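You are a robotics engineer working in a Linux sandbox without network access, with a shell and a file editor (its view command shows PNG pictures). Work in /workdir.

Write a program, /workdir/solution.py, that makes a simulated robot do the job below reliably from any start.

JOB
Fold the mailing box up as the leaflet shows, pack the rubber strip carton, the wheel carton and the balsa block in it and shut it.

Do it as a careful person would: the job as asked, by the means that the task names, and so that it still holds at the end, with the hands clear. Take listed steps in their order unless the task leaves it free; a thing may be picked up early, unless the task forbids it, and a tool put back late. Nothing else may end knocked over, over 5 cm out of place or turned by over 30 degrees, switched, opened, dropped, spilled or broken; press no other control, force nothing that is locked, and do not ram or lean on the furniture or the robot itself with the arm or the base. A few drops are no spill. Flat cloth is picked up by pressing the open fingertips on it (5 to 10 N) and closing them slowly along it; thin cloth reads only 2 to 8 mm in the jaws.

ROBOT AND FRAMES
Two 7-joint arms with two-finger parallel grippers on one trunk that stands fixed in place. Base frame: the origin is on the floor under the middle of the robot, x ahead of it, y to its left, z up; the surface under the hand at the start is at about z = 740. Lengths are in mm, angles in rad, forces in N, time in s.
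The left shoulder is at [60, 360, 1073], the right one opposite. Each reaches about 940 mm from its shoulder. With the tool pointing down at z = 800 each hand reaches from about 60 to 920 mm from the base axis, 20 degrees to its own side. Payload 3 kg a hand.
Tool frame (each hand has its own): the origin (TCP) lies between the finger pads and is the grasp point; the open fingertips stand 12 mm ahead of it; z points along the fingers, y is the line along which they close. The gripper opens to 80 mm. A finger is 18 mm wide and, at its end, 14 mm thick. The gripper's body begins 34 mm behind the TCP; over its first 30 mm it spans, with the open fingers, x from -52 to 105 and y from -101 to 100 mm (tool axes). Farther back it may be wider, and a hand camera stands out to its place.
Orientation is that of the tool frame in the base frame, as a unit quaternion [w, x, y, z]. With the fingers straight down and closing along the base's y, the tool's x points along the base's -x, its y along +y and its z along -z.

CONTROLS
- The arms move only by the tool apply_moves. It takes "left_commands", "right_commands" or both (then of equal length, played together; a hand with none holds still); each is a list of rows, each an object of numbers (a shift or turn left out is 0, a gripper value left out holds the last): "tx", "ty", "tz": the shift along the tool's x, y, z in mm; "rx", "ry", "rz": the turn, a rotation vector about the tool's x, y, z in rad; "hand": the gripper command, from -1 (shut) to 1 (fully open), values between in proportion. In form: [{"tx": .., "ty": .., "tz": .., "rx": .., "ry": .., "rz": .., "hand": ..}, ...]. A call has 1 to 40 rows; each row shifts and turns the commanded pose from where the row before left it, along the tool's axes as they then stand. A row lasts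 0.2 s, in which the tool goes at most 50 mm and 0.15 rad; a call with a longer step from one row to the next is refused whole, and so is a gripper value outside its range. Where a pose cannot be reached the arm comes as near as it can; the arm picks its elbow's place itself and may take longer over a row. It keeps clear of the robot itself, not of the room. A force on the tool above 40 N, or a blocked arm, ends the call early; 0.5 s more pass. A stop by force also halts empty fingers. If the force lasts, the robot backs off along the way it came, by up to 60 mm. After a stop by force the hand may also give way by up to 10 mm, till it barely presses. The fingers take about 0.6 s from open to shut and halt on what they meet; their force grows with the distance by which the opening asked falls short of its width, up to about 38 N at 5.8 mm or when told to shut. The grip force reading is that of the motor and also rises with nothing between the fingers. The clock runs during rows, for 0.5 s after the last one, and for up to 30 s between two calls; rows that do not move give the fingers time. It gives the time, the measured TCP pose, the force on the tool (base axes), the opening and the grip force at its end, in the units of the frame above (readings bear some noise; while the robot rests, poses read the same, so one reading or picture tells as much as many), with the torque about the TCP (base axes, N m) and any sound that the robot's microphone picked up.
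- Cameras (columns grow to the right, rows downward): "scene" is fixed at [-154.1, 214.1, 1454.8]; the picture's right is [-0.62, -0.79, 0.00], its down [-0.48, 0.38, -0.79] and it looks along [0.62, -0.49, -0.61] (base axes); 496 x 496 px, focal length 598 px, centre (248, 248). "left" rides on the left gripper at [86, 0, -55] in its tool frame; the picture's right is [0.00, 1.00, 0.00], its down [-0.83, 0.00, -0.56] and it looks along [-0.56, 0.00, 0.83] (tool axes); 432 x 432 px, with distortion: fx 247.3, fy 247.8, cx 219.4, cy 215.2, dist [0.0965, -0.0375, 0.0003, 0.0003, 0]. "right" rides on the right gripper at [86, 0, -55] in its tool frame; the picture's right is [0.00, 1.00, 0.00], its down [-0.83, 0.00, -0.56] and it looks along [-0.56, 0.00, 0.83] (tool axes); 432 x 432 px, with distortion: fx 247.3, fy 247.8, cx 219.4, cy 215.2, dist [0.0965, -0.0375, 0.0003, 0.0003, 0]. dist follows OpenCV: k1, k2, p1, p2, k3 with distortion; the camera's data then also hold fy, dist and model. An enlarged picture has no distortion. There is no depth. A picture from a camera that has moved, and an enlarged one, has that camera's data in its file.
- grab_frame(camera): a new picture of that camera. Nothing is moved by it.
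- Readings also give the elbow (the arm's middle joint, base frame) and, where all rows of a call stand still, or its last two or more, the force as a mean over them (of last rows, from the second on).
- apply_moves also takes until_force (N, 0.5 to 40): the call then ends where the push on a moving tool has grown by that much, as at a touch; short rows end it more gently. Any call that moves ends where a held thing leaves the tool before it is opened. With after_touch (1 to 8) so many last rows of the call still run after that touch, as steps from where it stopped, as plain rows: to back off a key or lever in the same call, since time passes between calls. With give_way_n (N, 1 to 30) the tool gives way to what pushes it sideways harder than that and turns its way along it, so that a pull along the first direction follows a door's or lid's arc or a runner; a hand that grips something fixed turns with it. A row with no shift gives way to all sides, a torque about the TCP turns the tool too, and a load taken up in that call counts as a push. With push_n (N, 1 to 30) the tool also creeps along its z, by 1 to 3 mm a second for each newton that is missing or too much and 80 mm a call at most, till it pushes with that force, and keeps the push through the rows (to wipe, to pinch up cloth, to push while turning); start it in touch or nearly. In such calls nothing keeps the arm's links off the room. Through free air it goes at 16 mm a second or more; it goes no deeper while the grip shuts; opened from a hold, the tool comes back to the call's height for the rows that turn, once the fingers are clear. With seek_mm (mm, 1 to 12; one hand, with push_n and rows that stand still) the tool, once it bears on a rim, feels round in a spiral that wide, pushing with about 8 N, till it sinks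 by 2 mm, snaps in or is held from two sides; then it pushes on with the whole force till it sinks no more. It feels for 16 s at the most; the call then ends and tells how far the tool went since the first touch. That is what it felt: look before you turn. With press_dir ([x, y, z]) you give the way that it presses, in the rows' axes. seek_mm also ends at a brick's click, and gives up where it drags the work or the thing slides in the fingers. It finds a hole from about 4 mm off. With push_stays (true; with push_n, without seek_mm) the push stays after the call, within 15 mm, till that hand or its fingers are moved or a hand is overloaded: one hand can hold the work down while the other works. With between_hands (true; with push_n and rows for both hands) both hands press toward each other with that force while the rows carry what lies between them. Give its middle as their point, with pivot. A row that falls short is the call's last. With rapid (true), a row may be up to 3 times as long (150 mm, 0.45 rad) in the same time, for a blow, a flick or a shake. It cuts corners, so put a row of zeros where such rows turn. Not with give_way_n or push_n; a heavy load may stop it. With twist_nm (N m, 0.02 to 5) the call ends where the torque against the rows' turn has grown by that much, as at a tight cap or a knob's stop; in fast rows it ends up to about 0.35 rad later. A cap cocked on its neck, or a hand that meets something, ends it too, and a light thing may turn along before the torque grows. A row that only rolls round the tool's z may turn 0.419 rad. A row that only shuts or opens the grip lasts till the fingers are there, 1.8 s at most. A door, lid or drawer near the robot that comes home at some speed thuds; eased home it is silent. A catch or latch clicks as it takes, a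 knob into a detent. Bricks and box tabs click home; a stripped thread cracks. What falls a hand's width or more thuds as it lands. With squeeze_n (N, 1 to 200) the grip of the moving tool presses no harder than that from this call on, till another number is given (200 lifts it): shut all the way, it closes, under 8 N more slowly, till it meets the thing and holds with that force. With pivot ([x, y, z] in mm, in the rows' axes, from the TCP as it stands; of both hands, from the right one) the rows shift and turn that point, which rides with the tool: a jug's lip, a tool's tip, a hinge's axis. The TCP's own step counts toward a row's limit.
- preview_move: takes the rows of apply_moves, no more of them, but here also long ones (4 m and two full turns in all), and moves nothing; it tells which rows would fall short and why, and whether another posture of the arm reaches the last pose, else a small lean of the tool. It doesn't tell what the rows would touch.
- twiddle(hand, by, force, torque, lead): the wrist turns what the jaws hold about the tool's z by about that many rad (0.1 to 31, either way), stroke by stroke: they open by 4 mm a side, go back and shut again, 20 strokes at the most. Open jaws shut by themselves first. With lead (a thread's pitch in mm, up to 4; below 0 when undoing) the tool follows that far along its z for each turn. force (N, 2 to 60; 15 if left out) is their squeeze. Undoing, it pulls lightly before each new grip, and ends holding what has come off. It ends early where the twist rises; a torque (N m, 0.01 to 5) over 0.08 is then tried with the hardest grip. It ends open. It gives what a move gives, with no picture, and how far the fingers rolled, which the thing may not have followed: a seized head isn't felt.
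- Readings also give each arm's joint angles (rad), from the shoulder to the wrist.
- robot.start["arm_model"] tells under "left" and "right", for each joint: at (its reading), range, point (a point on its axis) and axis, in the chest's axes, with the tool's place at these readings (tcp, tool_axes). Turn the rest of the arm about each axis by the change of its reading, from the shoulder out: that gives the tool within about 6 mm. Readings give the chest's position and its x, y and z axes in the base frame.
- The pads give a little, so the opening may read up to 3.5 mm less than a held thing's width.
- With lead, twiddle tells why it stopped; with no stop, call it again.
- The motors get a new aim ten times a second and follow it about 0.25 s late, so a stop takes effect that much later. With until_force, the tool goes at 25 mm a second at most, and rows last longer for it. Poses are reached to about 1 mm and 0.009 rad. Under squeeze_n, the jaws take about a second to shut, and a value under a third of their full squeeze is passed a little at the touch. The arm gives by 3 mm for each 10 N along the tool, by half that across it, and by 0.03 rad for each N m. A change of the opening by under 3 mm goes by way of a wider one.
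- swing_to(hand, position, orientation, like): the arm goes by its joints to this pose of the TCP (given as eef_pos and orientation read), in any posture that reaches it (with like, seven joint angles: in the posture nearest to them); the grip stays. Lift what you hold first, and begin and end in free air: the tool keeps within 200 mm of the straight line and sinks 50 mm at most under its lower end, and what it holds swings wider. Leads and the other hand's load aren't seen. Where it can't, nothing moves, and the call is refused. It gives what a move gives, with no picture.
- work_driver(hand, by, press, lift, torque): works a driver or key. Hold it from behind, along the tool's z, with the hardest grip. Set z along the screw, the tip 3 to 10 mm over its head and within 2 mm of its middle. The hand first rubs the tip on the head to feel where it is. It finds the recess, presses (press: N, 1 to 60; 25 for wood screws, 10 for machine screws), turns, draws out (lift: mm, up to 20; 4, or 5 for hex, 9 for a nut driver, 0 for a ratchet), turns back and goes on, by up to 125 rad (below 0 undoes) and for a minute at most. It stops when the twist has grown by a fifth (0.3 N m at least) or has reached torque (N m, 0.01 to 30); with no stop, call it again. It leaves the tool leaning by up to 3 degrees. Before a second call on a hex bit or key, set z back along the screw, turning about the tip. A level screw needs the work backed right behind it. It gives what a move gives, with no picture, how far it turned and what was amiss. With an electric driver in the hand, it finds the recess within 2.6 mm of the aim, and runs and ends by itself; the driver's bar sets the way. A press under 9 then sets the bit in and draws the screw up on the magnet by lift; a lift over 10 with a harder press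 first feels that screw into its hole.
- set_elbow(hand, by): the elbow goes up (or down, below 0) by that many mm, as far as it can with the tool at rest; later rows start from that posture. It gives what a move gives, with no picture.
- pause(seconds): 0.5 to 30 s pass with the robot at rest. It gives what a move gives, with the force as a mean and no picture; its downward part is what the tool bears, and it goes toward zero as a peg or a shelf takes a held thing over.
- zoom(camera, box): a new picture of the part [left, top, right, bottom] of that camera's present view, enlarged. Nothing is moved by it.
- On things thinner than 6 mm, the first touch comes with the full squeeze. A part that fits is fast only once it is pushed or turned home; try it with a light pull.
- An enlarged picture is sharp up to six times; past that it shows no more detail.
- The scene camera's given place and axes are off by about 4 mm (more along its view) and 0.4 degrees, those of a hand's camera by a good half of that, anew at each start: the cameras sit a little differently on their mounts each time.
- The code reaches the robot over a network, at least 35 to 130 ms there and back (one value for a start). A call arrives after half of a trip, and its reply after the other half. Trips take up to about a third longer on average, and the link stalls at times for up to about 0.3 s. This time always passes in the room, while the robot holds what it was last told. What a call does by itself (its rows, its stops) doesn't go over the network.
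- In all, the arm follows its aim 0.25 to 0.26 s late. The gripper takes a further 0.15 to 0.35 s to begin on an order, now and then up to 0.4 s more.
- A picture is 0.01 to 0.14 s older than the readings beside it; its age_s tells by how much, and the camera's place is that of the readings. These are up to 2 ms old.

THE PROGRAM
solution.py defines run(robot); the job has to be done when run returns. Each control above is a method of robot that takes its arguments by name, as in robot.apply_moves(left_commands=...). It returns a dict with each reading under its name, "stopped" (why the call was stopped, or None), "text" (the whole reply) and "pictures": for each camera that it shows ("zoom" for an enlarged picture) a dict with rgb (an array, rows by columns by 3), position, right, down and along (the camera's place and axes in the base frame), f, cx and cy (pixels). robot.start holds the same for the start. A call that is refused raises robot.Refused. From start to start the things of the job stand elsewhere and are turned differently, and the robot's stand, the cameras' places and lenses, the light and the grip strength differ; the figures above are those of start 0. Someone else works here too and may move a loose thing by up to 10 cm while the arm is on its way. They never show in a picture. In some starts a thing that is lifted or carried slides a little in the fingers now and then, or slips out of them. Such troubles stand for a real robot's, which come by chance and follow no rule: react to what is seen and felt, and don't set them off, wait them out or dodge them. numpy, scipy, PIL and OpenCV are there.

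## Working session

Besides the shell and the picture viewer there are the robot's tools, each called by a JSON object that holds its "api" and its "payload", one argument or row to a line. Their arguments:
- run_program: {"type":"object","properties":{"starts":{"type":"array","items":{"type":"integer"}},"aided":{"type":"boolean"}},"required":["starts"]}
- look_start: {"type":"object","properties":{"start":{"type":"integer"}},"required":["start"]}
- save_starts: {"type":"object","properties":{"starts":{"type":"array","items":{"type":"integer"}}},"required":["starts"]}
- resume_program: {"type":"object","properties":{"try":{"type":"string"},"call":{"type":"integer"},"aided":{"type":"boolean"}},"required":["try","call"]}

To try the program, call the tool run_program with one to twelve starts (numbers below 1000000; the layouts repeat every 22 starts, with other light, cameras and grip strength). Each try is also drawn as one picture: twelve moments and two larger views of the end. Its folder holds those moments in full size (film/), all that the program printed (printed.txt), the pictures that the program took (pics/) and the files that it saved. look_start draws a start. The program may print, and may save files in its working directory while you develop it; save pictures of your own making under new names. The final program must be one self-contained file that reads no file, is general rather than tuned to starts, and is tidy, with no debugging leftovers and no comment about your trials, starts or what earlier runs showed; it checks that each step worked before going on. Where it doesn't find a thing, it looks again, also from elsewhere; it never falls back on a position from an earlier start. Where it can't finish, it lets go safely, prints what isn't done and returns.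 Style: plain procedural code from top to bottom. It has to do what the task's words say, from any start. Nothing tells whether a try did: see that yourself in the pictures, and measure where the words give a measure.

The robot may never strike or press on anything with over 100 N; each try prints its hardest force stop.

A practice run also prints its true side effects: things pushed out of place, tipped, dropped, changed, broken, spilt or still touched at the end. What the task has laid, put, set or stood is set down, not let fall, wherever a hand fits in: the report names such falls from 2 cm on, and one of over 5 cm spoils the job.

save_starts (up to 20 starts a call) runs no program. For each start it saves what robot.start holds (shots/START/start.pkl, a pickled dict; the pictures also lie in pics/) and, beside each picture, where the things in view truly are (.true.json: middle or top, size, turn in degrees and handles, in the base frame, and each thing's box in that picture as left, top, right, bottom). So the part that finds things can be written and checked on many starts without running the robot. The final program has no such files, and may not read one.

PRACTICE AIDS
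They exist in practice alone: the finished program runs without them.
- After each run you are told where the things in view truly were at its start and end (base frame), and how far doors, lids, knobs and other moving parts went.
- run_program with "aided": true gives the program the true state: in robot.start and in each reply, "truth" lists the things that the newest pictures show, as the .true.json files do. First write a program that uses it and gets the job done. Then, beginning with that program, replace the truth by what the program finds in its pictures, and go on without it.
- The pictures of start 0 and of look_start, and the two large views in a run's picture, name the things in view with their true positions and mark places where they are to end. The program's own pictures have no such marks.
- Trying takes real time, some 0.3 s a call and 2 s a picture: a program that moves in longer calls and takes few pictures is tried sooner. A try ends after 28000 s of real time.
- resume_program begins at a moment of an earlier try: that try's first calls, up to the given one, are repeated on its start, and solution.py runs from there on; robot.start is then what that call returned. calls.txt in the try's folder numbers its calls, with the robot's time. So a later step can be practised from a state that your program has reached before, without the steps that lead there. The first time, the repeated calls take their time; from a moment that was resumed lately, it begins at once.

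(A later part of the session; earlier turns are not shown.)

```bash
cd /workdir/src; cat a_base.py b_arm.py c_model.py d_plan.py
```

```text
"""Fold the mailing box, pack the two cartons and the balsa block in it and shut it.

Lengths are in mm and angles in degrees unless said otherwise. A pose is (position, rotation matrix).
The box's frame stands on the table under the middle of the bottom panel, with y toward the lid.
A step that goes wrong raises RuntimeError; the hands then back off, look again and repeat it.
"""
import heapq

import cv2
import numpy as np
from scipy.optimize import least_squares
from scipy.spatial.transform import Rotation

TABLE = 740.0
TIP = 12.3                  # from the TCP to the fingertips
CARD = 3.0
HOVER = 130.0               # fingertip height between steps
UP = np.array([0.0, 0.0, 1.0])
SIDE = {"left": 1, "right": -1}
OTHER = {"left": "right", "right": "left"}

S = {}                      # the robot, its last readings and all that is known of the table


# ---------------------------------------------------------------- geometry

def vec(*values):
    return np.array(values, float)


def sin(degrees):
    return np.sin(np.radians(degrees))


def cos(degrees):
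    return np.cos(np.radians(degrees))


def heading(azimuth):
    return vec(cos(azimuth), sin(azimuth), 0)


def turn(axis, degrees):
    return Rotation.from_rotvec(np.radians(degrees) * np.asarray(axis, float)).as_matrix()


def tool(camera, lean=0, toward=0):
    """Fingers down, the camera on the side of one azimuth, the wrist leaning toward another."""
    return turn(heading(toward + 90), lean) @ turn(UP, camera - 180) @ np.diag([-1.0, 1, -1])


def frame(place=None):
    """The pose of a place (x, y, yaw) on the table; the box's if none is given."""
    x, y, yaw = S["box"] if place is None else place
    return vec(x, y, TABLE), turn(UP, yaw)


def to_base(points, place=None):
    origin, axes = frame(place)
    return np.asarray(points, float) @ axes.T + origin


def to_box(points, place=None):
    origin, axes = frame(place)
    return (np.asarray(points, float) - origin) @ axes


def tips_at(point, rotation, place=None):
    """The TCP pose that puts the middle of the fingertips at a point; both are given in the box's frame."""
    return to_base(vec(*point) - TIP * rotation[:, 2], place), frame(place)[1] @ rotation


def raised(pose, by):
    return pose[0] + by * UP, pose[1]


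def half_width(rotation, direction):
    """How far the shut fingertips reach from their middle in a direction."""
    return 9 * abs(rotation[:, 0] @ direction) + 13.3 * abs(rotation[:, 1] @ direction)


def rotation_vector(matrix):
    return Rotation.from_matrix(matrix).as_rotvec()


# ---------------------------------------------------------------- the arms' shape

LINKS = [(0, 0, 0), (0, 0, -1), (0, 316, 1), (82.5, 0, 1), (-82.5, 384, -1), (0, 0, 1), (88, 0, 1)]
JOINT_SIGN = vec(1, 1, 1, -1, 1, -1, 1)
JOINT_LOW = vec(-2.86, -1.72, -2.86, 0.1, -2.86, -0.57, -3.64)
JOINT_HIGH = vec(2.86, 1.72, 2.86, 3.03, 2.86, 3.12, 2.07)
JOINT_SEED = vec(-1.33, 0.47, 1.51, 2.56, -0.77, 0.7, -0.77)
# Balls that fill an arm: link, centre in that link's frame, radius. The last two are the fingers.
BALLS = np.array(
    [(2, 0, 0, -60, 58), (2, 0, 0, -110, 60), (2, 82, 60, 0, 56), (2, 82, 20, 0, 56),
     (3, 0, 0, 20, 56), (3, 0, 0, 60, 56), (3, -82, 100, 0, 58), (3, -82, 60, 0, 56),
     (4, 0, 30, 0, 52), (4, 0, 82, 0, 55), (4, 0, 0, -220, 56), (4, 0, 45, -180, 45),
     (4, 0, 75, -135, 34), (4, 0, 85, -90, 33), (4, 0, 90, -50, 34), (4, 0, -10, 0, 52),
     (5, 88, 36, 0, 46), (5, 88, 0, 0, 46), (5, 88, -20, 0, 45), (5, 44, 0, 0, 48), (6, 0, 0, 75, 46)]
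    + [(7, 0, y, z, 25) for y in (-81, -49, -16, 16, 49, 81) for z in (-59, -80)]
    + [(7, -38, 0, -60, 19), (7, -38, 0, -76, 19), (7, 86, 0, -58, 22), (7, 60, 0, -72, 14), (7, 38, 0, -85, 14),
       (7, 0, 0, -22, 22), (7, 0, 0, 0, 16)], float)
BALL_LINK = BALLS[:, 0].astype(int)


def link_frames(hand, joints):
    """The frames of the seven links and of the tool. The left arm is the right one's mirror image."""
    at = np.eye(4)
    at[:3, 3] = 60, -360, 1073
    frames = []
    for (a, d, twist), angle in zip(LINKS, joints * JOINT_SIGN + [0, 0, 0, 0, 0, np.pi, 0]):
        flat, c, s = 1.0 - abs(twist), np.cos(angle), np.sin(angle)
        at = at @ np.array([[c, -s, 0, a], [s * flat, c * flat, -twist, -d * twist],
                            [s * twist, c * twist, flat, d * flat], [0, 0, 0, 1]])
        frames.append(at)
    frames = np.array(frames + [at @ np.array([[-1, 0, 0, 0], [0, -1, 0, 0], [0, 0, 1, 207.0], [0, 0, 0, 1]])])
    if hand == "left":
        frames[:, 1, :] *= -1
        frames[7, :3, 1] *= -1
    return frames


def balls_of(hand, joints):
    frames = link_frames(hand, joints)[BALL_LINK]
    return np.einsum("nij,nj->ni", frames[:, :3, :3], BALLS[:, 1:4]) + frames[:, :3, 3]


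def arm_gap(one, other):
    """The least gap between two arms; either may be a stack of postures."""
    apart = np.linalg.norm(one[..., :, None, :] - other[..., None, :, :], axis=-1)
    return (apart - BALLS[:, 4, None] - BALLS[:, 4]).min()


def swivel_of(hand, frames):
    """How far the elbow is swung outward from upright."""
    shoulder, elbow, wrist = frames[[0, 3, 5], :3, 3]
    along = (wrist - shoulder) / np.linalg.norm(wrist - shoulder)
    out = vec(-along[1], along[0], 0) / np.hypot(along[0], along[1])
    return np.degrees(np.arctan2((elbow - shoulder) @ out * SIDE[hand], (elbow - shoulder) @ np.cross(along, out)))


def joints_for(hand, pose, joints, swivel=None):
    """Damped inverse kinematics from a nearby posture. Gives the joints and whether they reach the pose."""
    for _ in range(60):
        frames = link_frames(hand, joints)
        shift, spin = (pose[0] - frames[7, :3, 3]) / 1000, rotation_vector(pose[1] @ frames[7, :3, :3].T)
        far, askew = np.linalg.norm(shift), np.linalg.norm(spin)
        swing = 0 if swivel is None else np.radians(swivel - swivel_of(hand, frames))
        if far < 0.0004 and askew < 0.002 and abs(swing) < 0.02:
            break
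        axes = frames[:7, :3, 2] * JOINT_SIGN[:, None] * -SIDE[hand]
        jacobian = np.r_[np.cross(axes, frames[7, :3, 3] - frames[:7, :3, 3]).T / 1000, axes.T]
        inverse = jacobian.T @ np.linalg.inv(jacobian @ jacobian.T + 1e-4 * np.eye(6))
        change = inverse @ np.r_[shift, spin] / max(1, far / 0.05, askew / 0.2)
        if swivel is not None:
            along, upper = frames[5, :3, 3] - frames[0, :3, 3], frames[3, :3, 3] - frames[0, :3, 3]
            way = np.cross(along / np.linalg.norm(along), upper) * -SIDE[hand]
            slope = np.r_[np.cross(axes[:3], upper) @ way / (way @ way), 0, 0, 0, 0]
            free = slope - inverse @ jacobian @ slope
            change += free * np.clip(swing, -0.15, 0.15) / max(slope @ free, 0.02)
        joints = np.clip(joints + change, JOINT_LOW, JOINT_HIGH)
    return joints, far < 0.002 and askew < 0.01


def posture_for(hand, pose, swivel):
    """Joints for a pose with the elbow up, found without a nearby posture."""
    joints = JOINT_SEED.copy()
    frames = link_frames(hand, joints)
    wanted, has = pose[0] - frames[0, :3, 3], frames[7, :3, 3] - frames[0, :3, 3]
    joints[0] -= SIDE[hand] * (np.arctan2(wanted[1], wanted[0]) - np.arctan2(has[1], has[0]))
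    x = link_frames(hand, joints)[7, :3, :3].T @ pose[1][:, 0]
    middle = (JOINT_LOW[6] + JOINT_HIGH[6]) / 2
    joints[6] = (joints[6] - SIDE[hand] * np.arctan2(x[1], x[0]) - middle + np.pi) % (2 * np.pi) - np.pi + middle
    joints, reached = joints_for(hand, pose, np.clip(joints, JOINT_LOW, JOINT_HIGH), swivel)
    if not reached and abs(joints[6] - middle) > JOINT_HIGH[6] - middle - 0.02:
        joints[6] = 2 * middle - joints[6]
        joints, reached = joints_for(hand, pose, joints, swivel)
    return joints, reached


# ---------------------------------------------------------------- the box and the things

# Each panel of the flat blank: its parent, a point of its crease, the azimuth from the crease outward, its outline.
PANELS = {
    "bottom": (None, (0, 0), 0, [(-96.5, -79), (96.5, -79), (96.5, 79), (-96.5, 79)]),
    "front wall": ("bottom", (0, -79), -90, [(-98, -79), (-98, -124.5), (98, -124.5), (98, -79)]),
    "wall top": ("front wall", (0, -124.5), -90, [(-94, -124.5), (-94, -130.7), (94, -130.7), (94, -124.5)]),
    "inner wall": ("wall top", (0, -130.7), -90, [(-94, -130.7), (-91, -174.6), (91, -174.6), (94, -130.7)]),
    "back wall": ("bottom", (0, 79), 90, [(-96.5, 79), (-96.5, 124), (96.5, 124), (96.5, 79)]),
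    "lid": ("back wall", (0, 124), 90, [(-92, 124), (-92, 272), (92, 272), (92, 124)]),
    "flap": ("lid", (0, 272), 90, [(-88, 272), (-76, 310), (76, 310), (88, 272)]),
}
SIDES = {-1: "left side", 1: "right side"}
WINGS = {-1: "left wing", 1: "right wing"}
EARS = {(-1, -1): "left front ear", (1, -1): "right front ear", (-1, 1): "left back ear", (1, 1): "right back ear"}
for sx in (-1, 1):
    PANELS[SIDES[sx]] = ("bottom", (96.5 * sx, 0), 90 - 90 * sx,
                         [(x * sx, y) for x, y in ((96.5, -75.6), (141.5, -75.6), (141.5, 75.6), (96.5, 75.6))])
    wing = (92, 130.5), (106, 136.5), (118, 149), (129, 171), (129, 251.5), (92, 266)
    PANELS[WINGS[sx]] = ("lid", (92 * sx, 0), 90 - 90 * sx, [(x * sx, y) for x, y in wing])
    for sy, end in ((-1, 135), (1, 128)):
        ear = (99.7, 75.6), (99.7, end), (130, end), (140, end - 20), (140, 75.6)
        PANELS[EARS[sx, sy]] = (SIDES[sx], (0, 75.6 * sy), 90 * sy, [(x * sx, y * sy) for x, y in ear])
# For the panels that come to stand with a cut edge uppermost: at which corner of the outline that edge begins.
TOP_EDGE = {**dict.fromkeys(["flap", *SIDES.values()], 1), **dict.fromkeys([*WINGS.values(), *EARS.values()], 3)}

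# Each thing to pack: its size and its place (x, y, yaw) in the box, which leaves room for the fingers.
THINGS = {
    "rubber strip carton": ((70, 45, 28), (-3, 43, 0)),
    "wheel carton": ((55, 45, 26), (-44, -18, 90)),
    "balsa block": ((75, 35, 25), (32, -24, 0)),
}


def panel_frames(angles):
    """For each panel, the rotation and shift that take it from the flat blank to where it is folded."""
    frames = {"bottom": (np.eye(3), np.zeros(3))}
    for name, (parent, crease, outward, _) in PANELS.items():
        if parent:
            rotation, shift = frames[parent]
            fold, pivot = turn(heading(outward - 90), angles[name]), vec(*crease, CARD / 2)
            frames[name] = rotation @ fold, rotation @ (pivot - fold @ pivot) + shift
    return frames


def lies_flat(name):
    return name is None or abs(S["angles"][name]) < 3 and lies_flat(PANELS[name][0])


def inside(outline, points):
    """Which points lie within a convex outline."""
    corners = np.array(outline, float)
    edges, rays = np.roll(corners, -1, 0) - corners, points[..., None, :2] - corners
    crossed = edges[:, 0] * rays[..., 1] - edges[:, 1] * rays[..., 0]
    return (crossed >= 0).all(-1) | (crossed <= 0).all(-1)


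# ---------------------------------------------------------------- planning

CELL = 4.0                  # the maps of the table: cell size, first corner, cells along x and y
MAP_CORNER = vec(60, -900)
MAP_SHAPE = (290, 450)
PARK = {hand: (vec(440, 600 * side, 1120), tool(90 * side)) for hand, side in SIDE.items()}


def map_at(grid, points):
    cells = np.round((points[..., :2] - MAP_CORNER) / CELL).astype(int)
    return grid[np.clip(cells[..., 0], 0, MAP_SHAPE[0] - 1), np.clip(cells[..., 1], 0, MAP_SHAPE[1] - 1)]


def block_gap(points, centre, axes, half):
    return np.linalg.norm(np.maximum(abs((points - centre) @ axes) - half, 0), axis=-1)


def room_gap(balls, spare=()):
    """The least gap of an arm's postures to all around it, apart from the panels and things in spare."""
    radius = BALLS[:, 4]
    gaps = [(balls[..., :-2, 2] - radius[:-2] - TABLE).min()]
    for height, away in S["clutter"]:
        gaps.append((np.hypot(map_at(away, balls), np.maximum(balls[..., 2] - TABLE - height, 0)) - radius).min())
    gaps.append((block_gap(balls, vec(60, 0, 650), np.eye(3), vec(78, 360, 162)) - radius).min())   # the robot's trunk
    for side in SIDE.values():
        gaps.append((block_gap(balls, vec(60, 360 * side, 900), np.eye(3), vec(105, 105, 230)) - radius)[..., 4:].min())
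    for name, place in S["things"].items():
        if name not in spare:
            gaps.append((block_gap(balls, *frame(place), THINGS[name][0] / vec(2, 2, 1)) - radius).min())
    if S["box"] is not None:
        in_box = to_box(balls)
        for name, (rotation, shift) in panel_frames(S["angles"]).items():
            if name not in spare and not lies_flat(name):
                low, high = np.min(PANELS[name][3], 0), np.max(PANELS[name][3], 0)
                middle = rotation @ vec(*(low + high) / 2, CARD / 2) + shift
                gap = block_gap(in_box, middle, rotation, vec(*(high - low) / 2, CARD / 2)) - radius
                gaps.append(gap[..., :-2].min())
                gaps[-1] += 12 * (gaps[-1] > 0)             # the box is known closely, so it needs less room
        if S["packed"] and "bottom" not in spare:
            gaps.append((block_gap(in_box, np.zeros(3), np.eye(3), vec(60, 70, 31)) - radius)[..., :-2].min())
    return min(gaps)


def key_of(hand, option):
    return hand, *(np.round(option.get(field, 0), 1).tobytes() for field in ("rotation", "point", "at"))


def pose_key(hand, pose):
    return hand, *np.round(pose[0] / 20), *np.round(2 * pose[1][:, 0])


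def postures(hand, option):
    """The ways in which an arm goes through an option's poses: each with its merit, first joints and balls."""
    ways = []
    reach = max(np.linalg.norm(p - 207 * r[:, 2] - vec(60, 360 * SIDE[hand], 1073)) for p, r in option["poses"])
    barred = any(pose_key(hand, pose) in S["barred"] for pose in option["poses"])
    if option.get("hand", hand) != hand or reach > 810 or barred:
        return ways
    cost = option.get("cost", 0) + 20 * S["tried"].count(key_of(hand, option))    # a step is repeated another way
    for swivel in (15, 35, 55, 75):
        joints, reached = posture_for(hand, option["poses"][0], swivel)
        path = [joints]
        for pose in option["poses"][1:]:
            if reached:
                joints, reached = joints_for(hand, pose, joints)
                path.append(joints)
        path = np.array(path)
        margin = min((path - JOINT_LOW).min(), (JOINT_HIGH - path).min(), (path[:, 3].min() - 0.6) / 2)
        folded = path[0, 3] > 2.97 - 0.0024 * swivel or path[:, 3].max() > 2.94     # the arm would meet itself
        if reached and margin > 0.04 and not folded:
            balls = np.array([balls_of(hand, joints) for joints in path])
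            room = room_gap(balls, option.get("spare", ()))
            if room > 2:
                merit = 100 * min(margin, 0.3) + 2 * min(room, 14) - 0.05 * abs(swivel - 40) - cost
                ways.append((merit, path[0], balls))
    return ways


def choose(works, holds=None):
    """The best option for a working hand and for the other one, which is parked if it has nothing to hold; or None."""
    best = None
    for hand, other in OTHER.items():
        working = [(way, option) for option in works for way in postures(hand, option)]
        others = [{"poses": [PARK[other]]}] if holds is None else holds
        holding = [(way, option) for option in others for way in postures(other, option)] if working else []
        for work_way, work in working:
            for hold_way, hold in holding:
                merit = work_way[0] + hold_way[0]
                if work.get("pair") == hold.get("pair") and (best is None or merit + 35 > best[0]):
                    gap = arm_gap(work_way[2][:, None], hold_way[2])
                    if gap > 10 and (best is None or merit + min(gap, 35) > best[0]):
                        best = (merit + min(gap, 35), dict(work, hand=hand, joints=work_way[1]),
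                                dict(hold, hand=other, joints=hold_way[1]))
    return best and best[1:]


def swing_path(hand, start, end):
    """The balls along a swing by the joints, or None where it is unsafe or the robot would refuse it."""
    count = int(abs(end - start).max() / 0.06) + 2
    path = np.array([balls_of(hand, joints) for joints in np.linspace(start, end, count)])
    tcp = path[:, -1]
    line = tcp[-1] - tcp[0]
    share = np.clip((tcp - tcp[0]) @ line / max(line @ line, 1), 0, 1)
    if np.linalg.norm(tcp - tcp[0] - share[:, None] * line, axis=1).max() > 185:
        return None
    lowest = min(tcp[0, 2], tcp[-1, 2])
    if tcp[:, 2].min() < max(lowest - 40, min(lowest - 5, TABLE + 100)):
        return None
    return path if room_gap(path) > min(20, room_gap(path[[0, -1]]) - 3) else None


def route(goals, refused):
    """The shortest list of swings that brings the hands to their goals with the arms clear of each other, or None."""
    stops = {}
    for hand in SIDE:
        here = (pose_of(hand), joints_of(hand))
        stops[hand] = [here, goals.get(hand, here)]
        for pose, joints in stops[hand][:2]:
            high = raised(pose, max(TABLE + 340 - pose[0][2], 60))
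            drawn_in = 0.85 * high[0] + 0.15 * vec(60, 360 * SIDE[hand], high[0][2] - 400)
            for via in (drawn_in, high[0], (high[0] + PARK[hand][0]) / 2, PARK[hand][0]):
                swivel = 20 + swivel_of(hand, link_frames(hand, joints)) / 2
                there, reached = joints_for(hand, (via, pose[1]), joints, swivel)
                if reached:
                    joints = there
                    stops[hand].append(((via, pose[1]), joints))
        stops[hand].append((PARK[hand], posture_for(hand, PARK[hand], 35)[0]))
    balls = {hand: [balls_of(hand, joints) for _, joints in stops[hand]] for hand in SIDE}
    first = tuple(int(hand not in goals) for hand in SIDE)
    paths, done, queue = {}, set(), [(0, first, first, [])]
    while queue:
        cost, state, before, swings = heapq.heappop(queue)
        if state in done:
            continue
        if swings:
            hand = swings[-1][0]
            k = list(SIDE).index(hand)
            leg = (hand, before[k], state[k])
            if leg not in paths:
                paths[leg] = swing_path(hand, stops[hand][before[k]][1], stops[hand][state[k]][1])
            path, still = paths[leg], balls[OTHER[hand]][state[1 - k]]
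            if path is None or arm_gap(path[-1], still) < 8:
                continue
            if arm_gap(path, still) < min(35, arm_gap(path[[0, -1]], still) - 3):
                continue
        if state == (1, 1):
            return swings
        done.add(state)
        for k, hand in enumerate(SIDE):
            for n, (pose, joints) in enumerate(stops[hand]):
                if n != state[k] and (pose_key(hand, stops[hand][state[k]][0]), pose_key(hand, pose)) not in refused:
                    after = (n, state[1]) if k == 0 else (state[0], n)
                    length = 1 + abs(joints - stops[hand][state[k]][1]).max() + 1e-6 * len(queue)
                    heapq.heappush(queue, (cost + length, after, state, swings + [(hand, pose, joints)]))
    return None
```

```bash
cd /workdir/src; cat e_move.py f_see.py g_find.py
```

```text
# ---------------------------------------------------------------- moving

def call(control, **arguments):
    reply = getattr(S["robot"], control)(**arguments)
    S["readings"].update(reply)
    S["clicks"] += sum(line.count("click") for line in reply["text"].split("\n") if "heard" in line)
    return reply


def pose_of(hand):
    w, x, y, z = S["readings"][hand + "_orientation"]
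    return vec(*S["readings"][hand + "_eef_pos"]), Rotation.from_quat([x, y, z, w]).as_matrix()


def joints_of(hand):
    return vec(*S["readings"][hand + "_joint angles"])


def width_of(hand):
    return S["readings"][hand + "_grip_width"]


def tips_of(hand):
    position, rotation = pose_of(hand)
    return to_box(position + TIP * rotation[:, 2])


def force_on(hand):
    return vec(*S["readings"][hand + "_ft_force"]) @ frame()[1]


def rows_through(hand, poses, step=45.0):
    """The rows that take a hand straight through poses, or None if the arms would touch on the way."""
    position, rotation = S["aim"][hand]
    joints, still = joints_of(hand), balls_of(OTHER[hand], joints_of(OTHER[hand]))
    least = min(4, arm_gap(balls_of(hand, joints), still) - 2)
    rows = []
    for pose in poses:
        shift, spin = pose[0] - position, rotation_vector(rotation.T @ pose[1])
        count = int(max(np.linalg.norm(shift) / step, np.linalg.norm(spin) / 0.14)) + 1
        for _ in range(count):
            row = np.r_[shift @ rotation, spin] / count
            rows.append(dict(zip(("tx", "ty", "tz", "rx", "ry", "rz"), row.tolist())))
            position, rotation = position + shift / count, rotation @ Rotation.from_rotvec(spin / count).as_matrix()
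            joints = joints_for(hand, (position, rotation), joints)[0]
            if arm_gap(balls_of(hand, joints), still) < least:
                return None
    return rows


def move(hand, poses, step=45.0, grip=None, rest=0, **options):
    """Takes a hand straight through poses, in rows of at most step. Tells whether it ended at a touch."""
    rows = rows_through(hand, poses, step)
    if rows is None:
        raise RuntimeError("the arms would touch")
    rows += [{"tx": 0.0} for _ in range(rest)]
    if grip is not None:
        rows[0]["hand"] = grip / 40 - 1
    for first in range(0, len(rows), 40):
        reply = call("apply_moves", **{hand + "_commands": rows[first:first + 40]}, **options)
        if reply["stopped"]:
            S["aim"][hand] = pose_of(hand)
            if "until_force" in options and "limit" not in reply["stopped"]:
                return True
            S["aim"][OTHER[hand]] = pose_of(OTHER[hand])
            raise RuntimeError(f"the {hand} hand did not get through: {reply['stopped']}")
    give = 0 if "out of reach" in reply["text"] else np.linalg.norm(S["readings"][hand + "_ft_force"]) / 1.5 + 2
    short = np.linalg.norm(pose_of(hand)[0] - poses[-1][0]) > 4 + 1.5 * give
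    S["aim"][hand] = poses[-1] if give and not short else pose_of(hand)
    if short:
        S["barred"].append(pose_key(hand, poses[-1]))
        raise RuntimeError(f"the {hand} hand fell short")
    return False


def set_grip(hand, width, **options):
    call("apply_moves", **{hand + "_commands": [{"hand": width / 40 - 1}]}, **options)


def gets_through(hand, poses, all_the_way=True):
    """Asks the robot, without moving, whether a hand can go straight through poses, or at least ends at the last."""
    rows = rows_through(hand, poses)
    if rows is None:
        return False
    text = call("preview_move", **{hand + "_commands": rows[:40]})["text"]
    return "fall short" not in text or not all_the_way and f" {len(rows)} (row" not in text


def lift(hand, height=HOVER):
    """Straight up till the fingertips are at least this high, or slanting where an arm is in the way."""
    by = TABLE + height + TIP - S["aim"][hand][0][2]
    if by < 1:
        return
    first, last = raised(S["aim"][hand], min(by, 12)), raised(S["aim"][hand], by)
    for aside, azimuth in [(0, 0)] + [(aside, azimuth) for aside in (25, 50, 90) for azimuth in range(0, 360, 45)]:
        way = [first, (last[0] + aside * heading(azimuth), last[1])]
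        if gets_through(hand, way, all_the_way=not aside):
            move(hand, way)
            return
    raise RuntimeError(f"the {hand} hand has no way up")


def lift_both(first, height=HOVER):
    """Lifts one hand and then the other, or the other way round where the second is in the first one's way."""
    try:
        lift(first, height)
    except RuntimeError:
        lift(OTHER[first], height)
        lift(first, height)
    lift(OTHER[first], height)


def go(options):
    """Swings the hands of chosen options to their first poses."""
    if options is None:
        S["barred"] = []
        raise RuntimeError("no posture of the arms reaches there")
    refused = []
    S["tried"] += [key_of(option["hand"], option) for option in options]
    while True:
        goals = {option["hand"]: (option["poses"][0], option["joints"]) for option in options
                 if abs(option["joints"] - joints_of(option["hand"])).max() > 0.06
                 or np.linalg.norm(option["poses"][0][0] - S["aim"][option["hand"]][0]) > 10}
        swings = route(goals, refused) if goals else []
        if swings is None or len(refused) > 3:
            hands = [refused[-1][0][0]] if refused else goals
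            S["barred"] += [pose_key(option["hand"], option["poses"][0])
                            for option in options if option["hand"] in hands and "rotation" in option]
            raise RuntimeError("no safe way for the arms")
        for hand, pose, joints in swings:
            x, y, z, w = Rotation.from_matrix(pose[1]).as_quat().tolist()
            try:
                reply = call("swing_to", hand=hand, position=pose[0].tolist(), orientation=[w, x, y, z],
                             like=joints.tolist())
            except S["robot"].Refused:
                refused.append((pose_key(hand, pose_of(hand)), pose_key(hand, pose)))
                break
            S["aim"][hand] = pose_of(hand) if reply["stopped"] else pose
            if reply["stopped"]:
                raise RuntimeError(f"the {hand} arm was stopped: {reply['stopped']}")
        else:
            return


def bear_down(hand, force):
    """Lowers a hand that is in touch till it presses straight down with a force, which then stays."""
    for _ in range(6):
        lack = force * UP - S["readings"][hand + "_ft_force"]
        if abs(lack[2]) < 2.5 and np.linalg.norm(lack) < 5:
            return
        move(hand, [(S["aim"][hand][0] - np.clip(lack / 3.2, -5, 5), S["aim"][hand][1])], step=1.6)
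    if force_on(hand)[2] < force / 2:
        raise RuntimeError("nothing firm to press on")


def back_off():
    """Eases off what the hands push against, sets down or lets go what they hold and lifts them clear."""
    for hand in SIDE:
        force = vec(*S["readings"][hand + "_ft_force"])
        sideways = np.hypot(*force[:2])
        if sideways > max(3, force[2]):
            move(hand, [(pose_of(hand)[0] + 10 * force * [1, 1, 0] / sideways, S["aim"][hand][1])], step=8)
    hands = sorted(SIDE, key=lambda hand: S["readings"][hand + "_ft_force"][2])
    for hand in hands:
        if S["readings"][hand + "_grasp_force"] > 5 and width_of(hand) > 1.5:
            if width_of(hand) > 20:
                move(hand, [raised(S["aim"][hand], TABLE + TIP + 3 - S["aim"][hand][0][2])], step=5, until_force=4)
            set_grip(hand, min(width_of(hand) + 14, 80), squeeze_n=200)
    lift_both(hands[0])

# ---------------------------------------------------------------- pictures

def prepare(picture, hand, joints):
    """Adds what the searches need: colours relative to the table's wood, and the arms that may hide things."""
    rgb = cv2.GaussianBlur(picture["rgb"].astype(np.float32), (0, 0), 0.6)
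    red, green, blue = np.moveaxis(np.log(rgb + 8), 2, 0)
    if (rgb[..., 1] > 250).mean() > 0.4:        # over-exposed: only blue still tells wood from card
        green = np.where((rgb[..., 1] > 248) & (rgb[..., 2] < 246), blue + 0.3, green)
    red = np.where(rgb[..., 0] > 248, np.maximum(red, green + 0.62 * (green - blue)), red)
    colours = np.dstack([red - blue, green - (red + blue) / 2, green])      # warmth, greenness, brightness
    woody = colours[(colours[..., 0] > 0.25) & (colours[..., 0] < 0.8) & (abs(colours[..., 1] - 0.05) < 0.1)]
    wood = vec(0.5, 0.06, 5.1)
    if len(woody) > 2000:
        paleness = woody[:, 1] + 0.1 * woody[:, 2]      # the floor is darker and redder than the table
        wood = np.median(woody[paleness > np.percentile(paleness, 55)], 0)
    arms = [np.c_[balls_of(arm, joints[arm]), BALLS[:, 4] + 6][BALL_LINK < (6 if arm == hand else 8)] for arm in SIDE]
    return dict(picture, hand=hand, rgb=rgb, colours=(colours - wood).astype(np.float32), arms=np.vstack(arms),
                axes=np.column_stack([picture["right"], picture["down"], picture["along"]]))


def take_picture(hand):
    return prepare(call("grab_frame", camera=hand)["pictures"][hand], hand, {arm: joints_of(arm) for arm in SIDE})


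def project(picture, points, mount=None):
    """Pixels of points in the base frame, allowing for how the camera sits on its mount."""
    mount = S["mounts"][picture["hand"]] if mount is None else mount
    askew = Rotation.from_rotvec(mount[3:], degrees=True).as_matrix()
    rays = ((points - picture["position"]) @ picture["axes"] - mount[:3]) @ askew
    x, y = np.clip(np.moveaxis(rays[..., :2] / np.maximum(rays[..., 2:], 1), -1, 0), -1.2, 1.2)
    k1, k2, p1, p2, k3 = picture["dist"]
    r2 = x * x + y * y
    grown = 1 + r2 * (k1 + r2 * (k2 + r2 * k3))
    return np.stack([picture["cx"] + picture["f"] * (x * grown + 2 * p1 * x * y + p2 * (r2 + 2 * x * x)),
                     picture["cy"] + picture["fy"] * (y * grown + p1 * (r2 + 2 * y * y) + 2 * p2 * x * y)], -1)


def in_view(picture, points):
    """Which points the picture shows above its own fingers and past the arms."""
    pixels = project(picture, points)
    last_column, last_row = picture["rgb"].shape[1] - 4, picture["cy"] + 0.23 * picture["fy"]
    shown = (pixels.min(-1) > 3) & (pixels[..., 0] < last_column) & (pixels[..., 1] < last_row)
    rays = points - picture["position"]
    length = np.linalg.norm(rays, axis=-1)
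    for ball in picture["arms"]:
        centre = ball[:3] - picture["position"]
        along = rays @ centre / length
        shown &= (centre @ centre - along ** 2 > ball[3] ** 2) | (along < 0) | (along > length + ball[3])
    return shown


def sample(image, pixels):
    pixels = pixels.astype(np.float32)
    return cv2.remap(image, pixels[..., 0], pixels[..., 1], cv2.INTER_LINEAR, borderMode=cv2.BORDER_REPLICATE)


def grid_points(corner, shape, cell, height):
    x, y = np.meshgrid(corner[0] + cell * np.arange(shape[0]), corner[1] + cell * np.arange(shape[1]), indexing="ij")
    return np.dstack([x, y, np.full(shape, TABLE + height)])


def from_above(picture, points):
    """The picture's colours at a grid of points, and which of them it shows."""
    return sample(picture["colours"], project(picture, points)), in_view(picture, points)


def is_card(colours):
    warmth, greenness, brightness = np.moveaxis(colours, -1, 0)
    return (warmth < -0.22) & (warmth > -0.75) & (abs(greenness + 0.06) < 0.09) & (brightness > -0.35)


def is_wood(colours):
    return (abs(colours[..., 0]) < 0.17) & (abs(colours[..., 1]) < 0.04) & (abs(colours[..., 2] + 0.15) < 0.45)


def is_floor(colours):
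    return colours @ [-0.1, 1, 0.04] < -0.02


def to_cells(points):
    """Map cells of points, as OpenCV draws them."""
    return np.round((points[..., 1::-1] - MAP_CORNER[::-1]) / CELL).astype(np.int32)


def draw_box(place):
    """The map cells under the box as it is folded now."""
    drawn = np.zeros(MAP_SHAPE, np.uint8)
    for name, (rotation, shift) in panel_frames(S["angles"]).items():
        corners = np.c_[PANELS[name][3], np.zeros(len(PANELS[name][3]))] @ rotation.T + shift
        cv2.fillPoly(drawn, [to_cells(to_base(corners, place))], 1)
    return drawn


def grown(mask, by):
    """A mask grown by a length, or shrunk by a negative one."""
    disc = cv2.getStructuringElement(cv2.MORPH_ELLIPSE, [2 * int(abs(by) / CELL) + 1] * 2)
    return (cv2.dilate if by > 0 else cv2.erode)(mask.astype(np.uint8), disc)


def correlate(image, pattern):
    return cv2.filter2D(image, -1, pattern.astype(np.float32), borderType=cv2.BORDER_CONSTANT)


# ---------------------------------------------------------------- finding the box

def search_box(pictures):
    """The place at which the box's outline best matches the card seen from above."""
    points = grid_points(MAP_CORNER, MAP_SHAPE, CELL, CARD)
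    votes, views = np.zeros(MAP_SHAPE), np.zeros(MAP_SHAPE)
    for picture in pictures:
        colours, shown = from_above(picture, points)
        votes += shown * (2.0 * is_card(colours) - 1)
        views += shown
    card = (votes / np.maximum(views, 1)).astype(np.float32)
    middle, best = MAP_CORNER + 100 * CELL, (-np.inf, None)
    for yaw in range(-180, 180, 4):
        drawn = draw_box((*middle, yaw))[:201, :201]
        ring = grown(drawn, 24) - grown(drawn, 4)
        match = correlate(card, drawn / drawn.sum() - ring / ring.sum())
        if match.max() > best[0]:
            best = match.max(), vec(*(MAP_CORNER + CELL * vec(*np.unravel_index(match.argmax(), MAP_SHAPE))), yaw)
    return best[1]


def along_edge(start, end, spacing=7.0):
    count = int(np.linalg.norm(end - start) / spacing)
    return start + (np.arange(count)[:, None] + 1) / (count + 1) * (end - start)


def top_edge(name, angles):
    """Points along the cut edge that is uppermost when a panel stands, and the direction of that edge."""
    start, end = (vec(*corner, CARD / 2) for corner in PANELS[name][3][TOP_EDGE[name]:][:2])
    rotation, shift = panel_frames(angles)[name]
    return along_edge(start, end, np.linalg.norm(end - start) / 14) @ rotation.T + shift, rotation @ (end - start)


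def box_edges():
    """Points on the box's sharp edges, each with the edge's direction and the way out of the card.

    A flat panel shows as a bright rim against the table. The cut edge of a standing one and the slots for
    the tabs show as dark lines, which have no way out.
    """
    rows = []
    flat = [name for name in PANELS if lies_flat(name)]
    for name in flat:
        corners = np.c_[PANELS[name][3], np.full(len(PANELS[name][3]), CARD)]
        for start, end in zip(corners, np.roll(corners, -1, 0)):
            out = np.cross(end - start, UP) / np.linalg.norm(end - start)
            out *= np.sign(out @ (start - corners.mean(0)))
            for point in along_edge(start, end):
                beside = [other for other in PANELS if inside(PANELS[other][3], point + 5 * out)]
                if all(other in EARS.values() and other not in flat and PANELS[other][0] != name for other in beside):
                    rows.append([point - 0.6 * out, end - start, out])
    covered = [ear for (_, sy), ear in EARS.items() if S["angles"]["inner wall" if sy < 0 else "lid"]]
    for name in TOP_EDGE:
        if 60 < S["angles"][name] < 120 and name not in covered and (PANELS[name][0] != "lid" or "lid" in flat):
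            points, direction = top_edge(name, S["angles"])
            rows += [[point, direction, np.zeros(3)] for point in points]
    if S["angles"]["inner wall"] > 60:
        rim = along_edge(vec(-85, -80.5, 47.5), vec(85, -80.5, 47.5), 5)
        rows += [[point, heading(0), heading(-90)] for point in rim]
    else:
        rows += [[vec(sx * x, -72.8, 2), heading(0), np.zeros(3)] for sx in SIDES for x in range(39, 69, 4)]
    return np.array(rows)


def unhidden(picture, points):
    """Which points of the box's frame no standing panel or arm hides."""
    shown = in_view(picture, to_base(points))
    for name, (rotation, shift) in panel_frames(S["angles"]).items():
        if not lies_flat(name):
            eye, flat = ((at - shift) @ rotation - CARD / 2 * UP for at in (to_box(picture["position"]), points))
            share = eye[2] / (eye[2] - flat[:, 2] + 1e-9)
            shown &= ~((share > 0) & (share < 0.97) & inside(PANELS[name][3], eye + share[:, None] * (flat - eye)))
    return shown


def across_edge(picture, points, directions):
    """The pixels of edge points and the picture's direction across the edge at each."""
    pixels = project(picture, points)
    along = project(picture, points + directions / np.linalg.norm(directions, axis=-1, keepdims=True)) - pixels
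    return pixels, along[:, ::-1] * [1, -1] / (np.linalg.norm(along, axis=1, keepdims=True) + 1e-9)


def brown_line(picture, pixels, across, offsets):
    """How much darker and browner than its neighbours the picture is at offsets across an edge."""
    spread = max(2.0, 0.018 * picture["f"] * 180 / (picture["position"][2] - TABLE))
    left, middle, right = (sample(picture["colours"], pixels[:, None] + (offsets + aside)[:, None] * across[:, None])
                           for aside in (-spread, 0, spread))
    darker = (0.6 * np.minimum(left, right) + 0.4 * np.maximum(left, right) - middle)[..., 2]
    browner = [1.5 * (middle - beside)[..., 0] for beside in (left, right)]
    return np.clip(darker, np.minimum(*browner), np.maximum(*browner))


def match_edges(picture, edges, reach):
    """Looks across each edge for where it truly is. Gives the points found, their pixels and directions across."""
    edges = edges[unhidden(picture, edges[:, 0]) & unhidden(picture, edges[:, 0] + 5 * edges[:, 2])]
    if len(edges) == 0:
        return np.zeros((0, 3)), np.zeros((0, 2)), np.zeros((0, 2)), 0
    points = to_base(edges[:, 0])
    pixels, across = across_edge(picture, points, edges[:, 1] @ frame()[1].T)
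    outward = ((project(picture, to_base(edges[:, 0] + edges[:, 2])) - pixels) * across).sum(1)
    across *= np.where(outward < 0, -1, 1)[:, None]
    offsets = np.arange(-reach, reach + 0.1, 0.25)
    within, beyond = (sample(picture["rgb"][..., 2], pixels[:, None] + (offsets + aside)[:, None] * across[:, None])
                      for aside in (-1, 1))
    rim = (within - beyond) / (within.max(1, keepdims=True) + 10)
    strength = np.where(edges[:, 2].any(1)[:, None], rim, brown_line(picture, pixels, across, offsets) / 2)
    found = strength.max(1) > 0.04
    best = offsets[(strength * (1 - 0.3 * (offsets / reach) ** 2)).argmax(1)]
    return edges[found, 0], (pixels + best[:, None] * across)[found], across[found], len(edges)


def fit_box(pictures, slack=10.0, calibrate=False):
    """Fits the box's place to the edges in pictures, and with calibrate the cameras' mounts too.

    The slack is how far off the place may be. Gives the share of the edges that fit, or 0 if too few do.
    """
    edges, before = box_edges(), S["box"].copy()
    mount_slack = np.tile([1.25, 1.25, 1.25, 0.125, 0.125, 0.125], 2)

    def misses(values):
        mounts = dict(zip(SIDE, values[3:].reshape(2, 6))) if calibrate else S["mounts"]
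        return np.concatenate([
            ((project(picture, to_base(points, values[:3]), mounts[picture["hand"]]) - pixels) * across).sum(1)
            for picture, (points, pixels, across, _) in zip(pictures, matches)])

    def weighted(values):
        return np.r_[misses(values) * weights, (values[:3] - before) * [1, 1, 2.5] / slack,
                     values[3:] / mount_slack[:len(values) - 3]]

    values = np.r_[S["box"], S["mounts"]["left"], S["mounts"]["right"]] if calibrate else S["box"].copy()
    for reach in (12, 8, 5, 3, 2) if slack > 5 else (5, 3, 2):
        matches = [match_edges(picture, edges, reach) for picture in pictures]
        for _ in range(2):
            weights = 1 / np.sqrt(1 + (misses(values) / (0.35 * reach)) ** 2)
            values = least_squares(weighted, values, method="lm").x
        S["box"] = values[:3]
        if calibrate:
            S["mounts"] = dict(zip(SIDE, values[3:].reshape(2, 6)))
    close, looked_for = (abs(misses(values)) < 1.3).sum(), sum(match[3] for match in matches)
    if close >= max(4 * slack, 0.5 * looked_for):
        return close / looked_for
    S["box"] = before
    return 0


def standing_angle(picture, name):
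    """The angle at which a panel's cut edge shows best, or 0 if the panel does not stand."""
    angles, scores = np.arange(-30 if name in EARS.values() else 35, 120, 1.0), []
    for angle in angles:
        points, direction = top_edge(name, dict(S["angles"], **{name: angle}))
        pixels, across = across_edge(picture, to_base(points), frame()[1] @ direction)
        darkness = brown_line(picture, pixels, across, np.zeros(1))[:, 0][in_view(picture, to_base(points))]
        scores.append(np.clip(darkness, -0.1, 0.6).mean() if len(darkness) >= 5 else -0.1)
    scores = np.convolve(scores, [0.25, 0.5, 0.25], "same")
    return max(angles[scores.argmax()], 0.0) if scores.max() > 0.04 else 0.0
```

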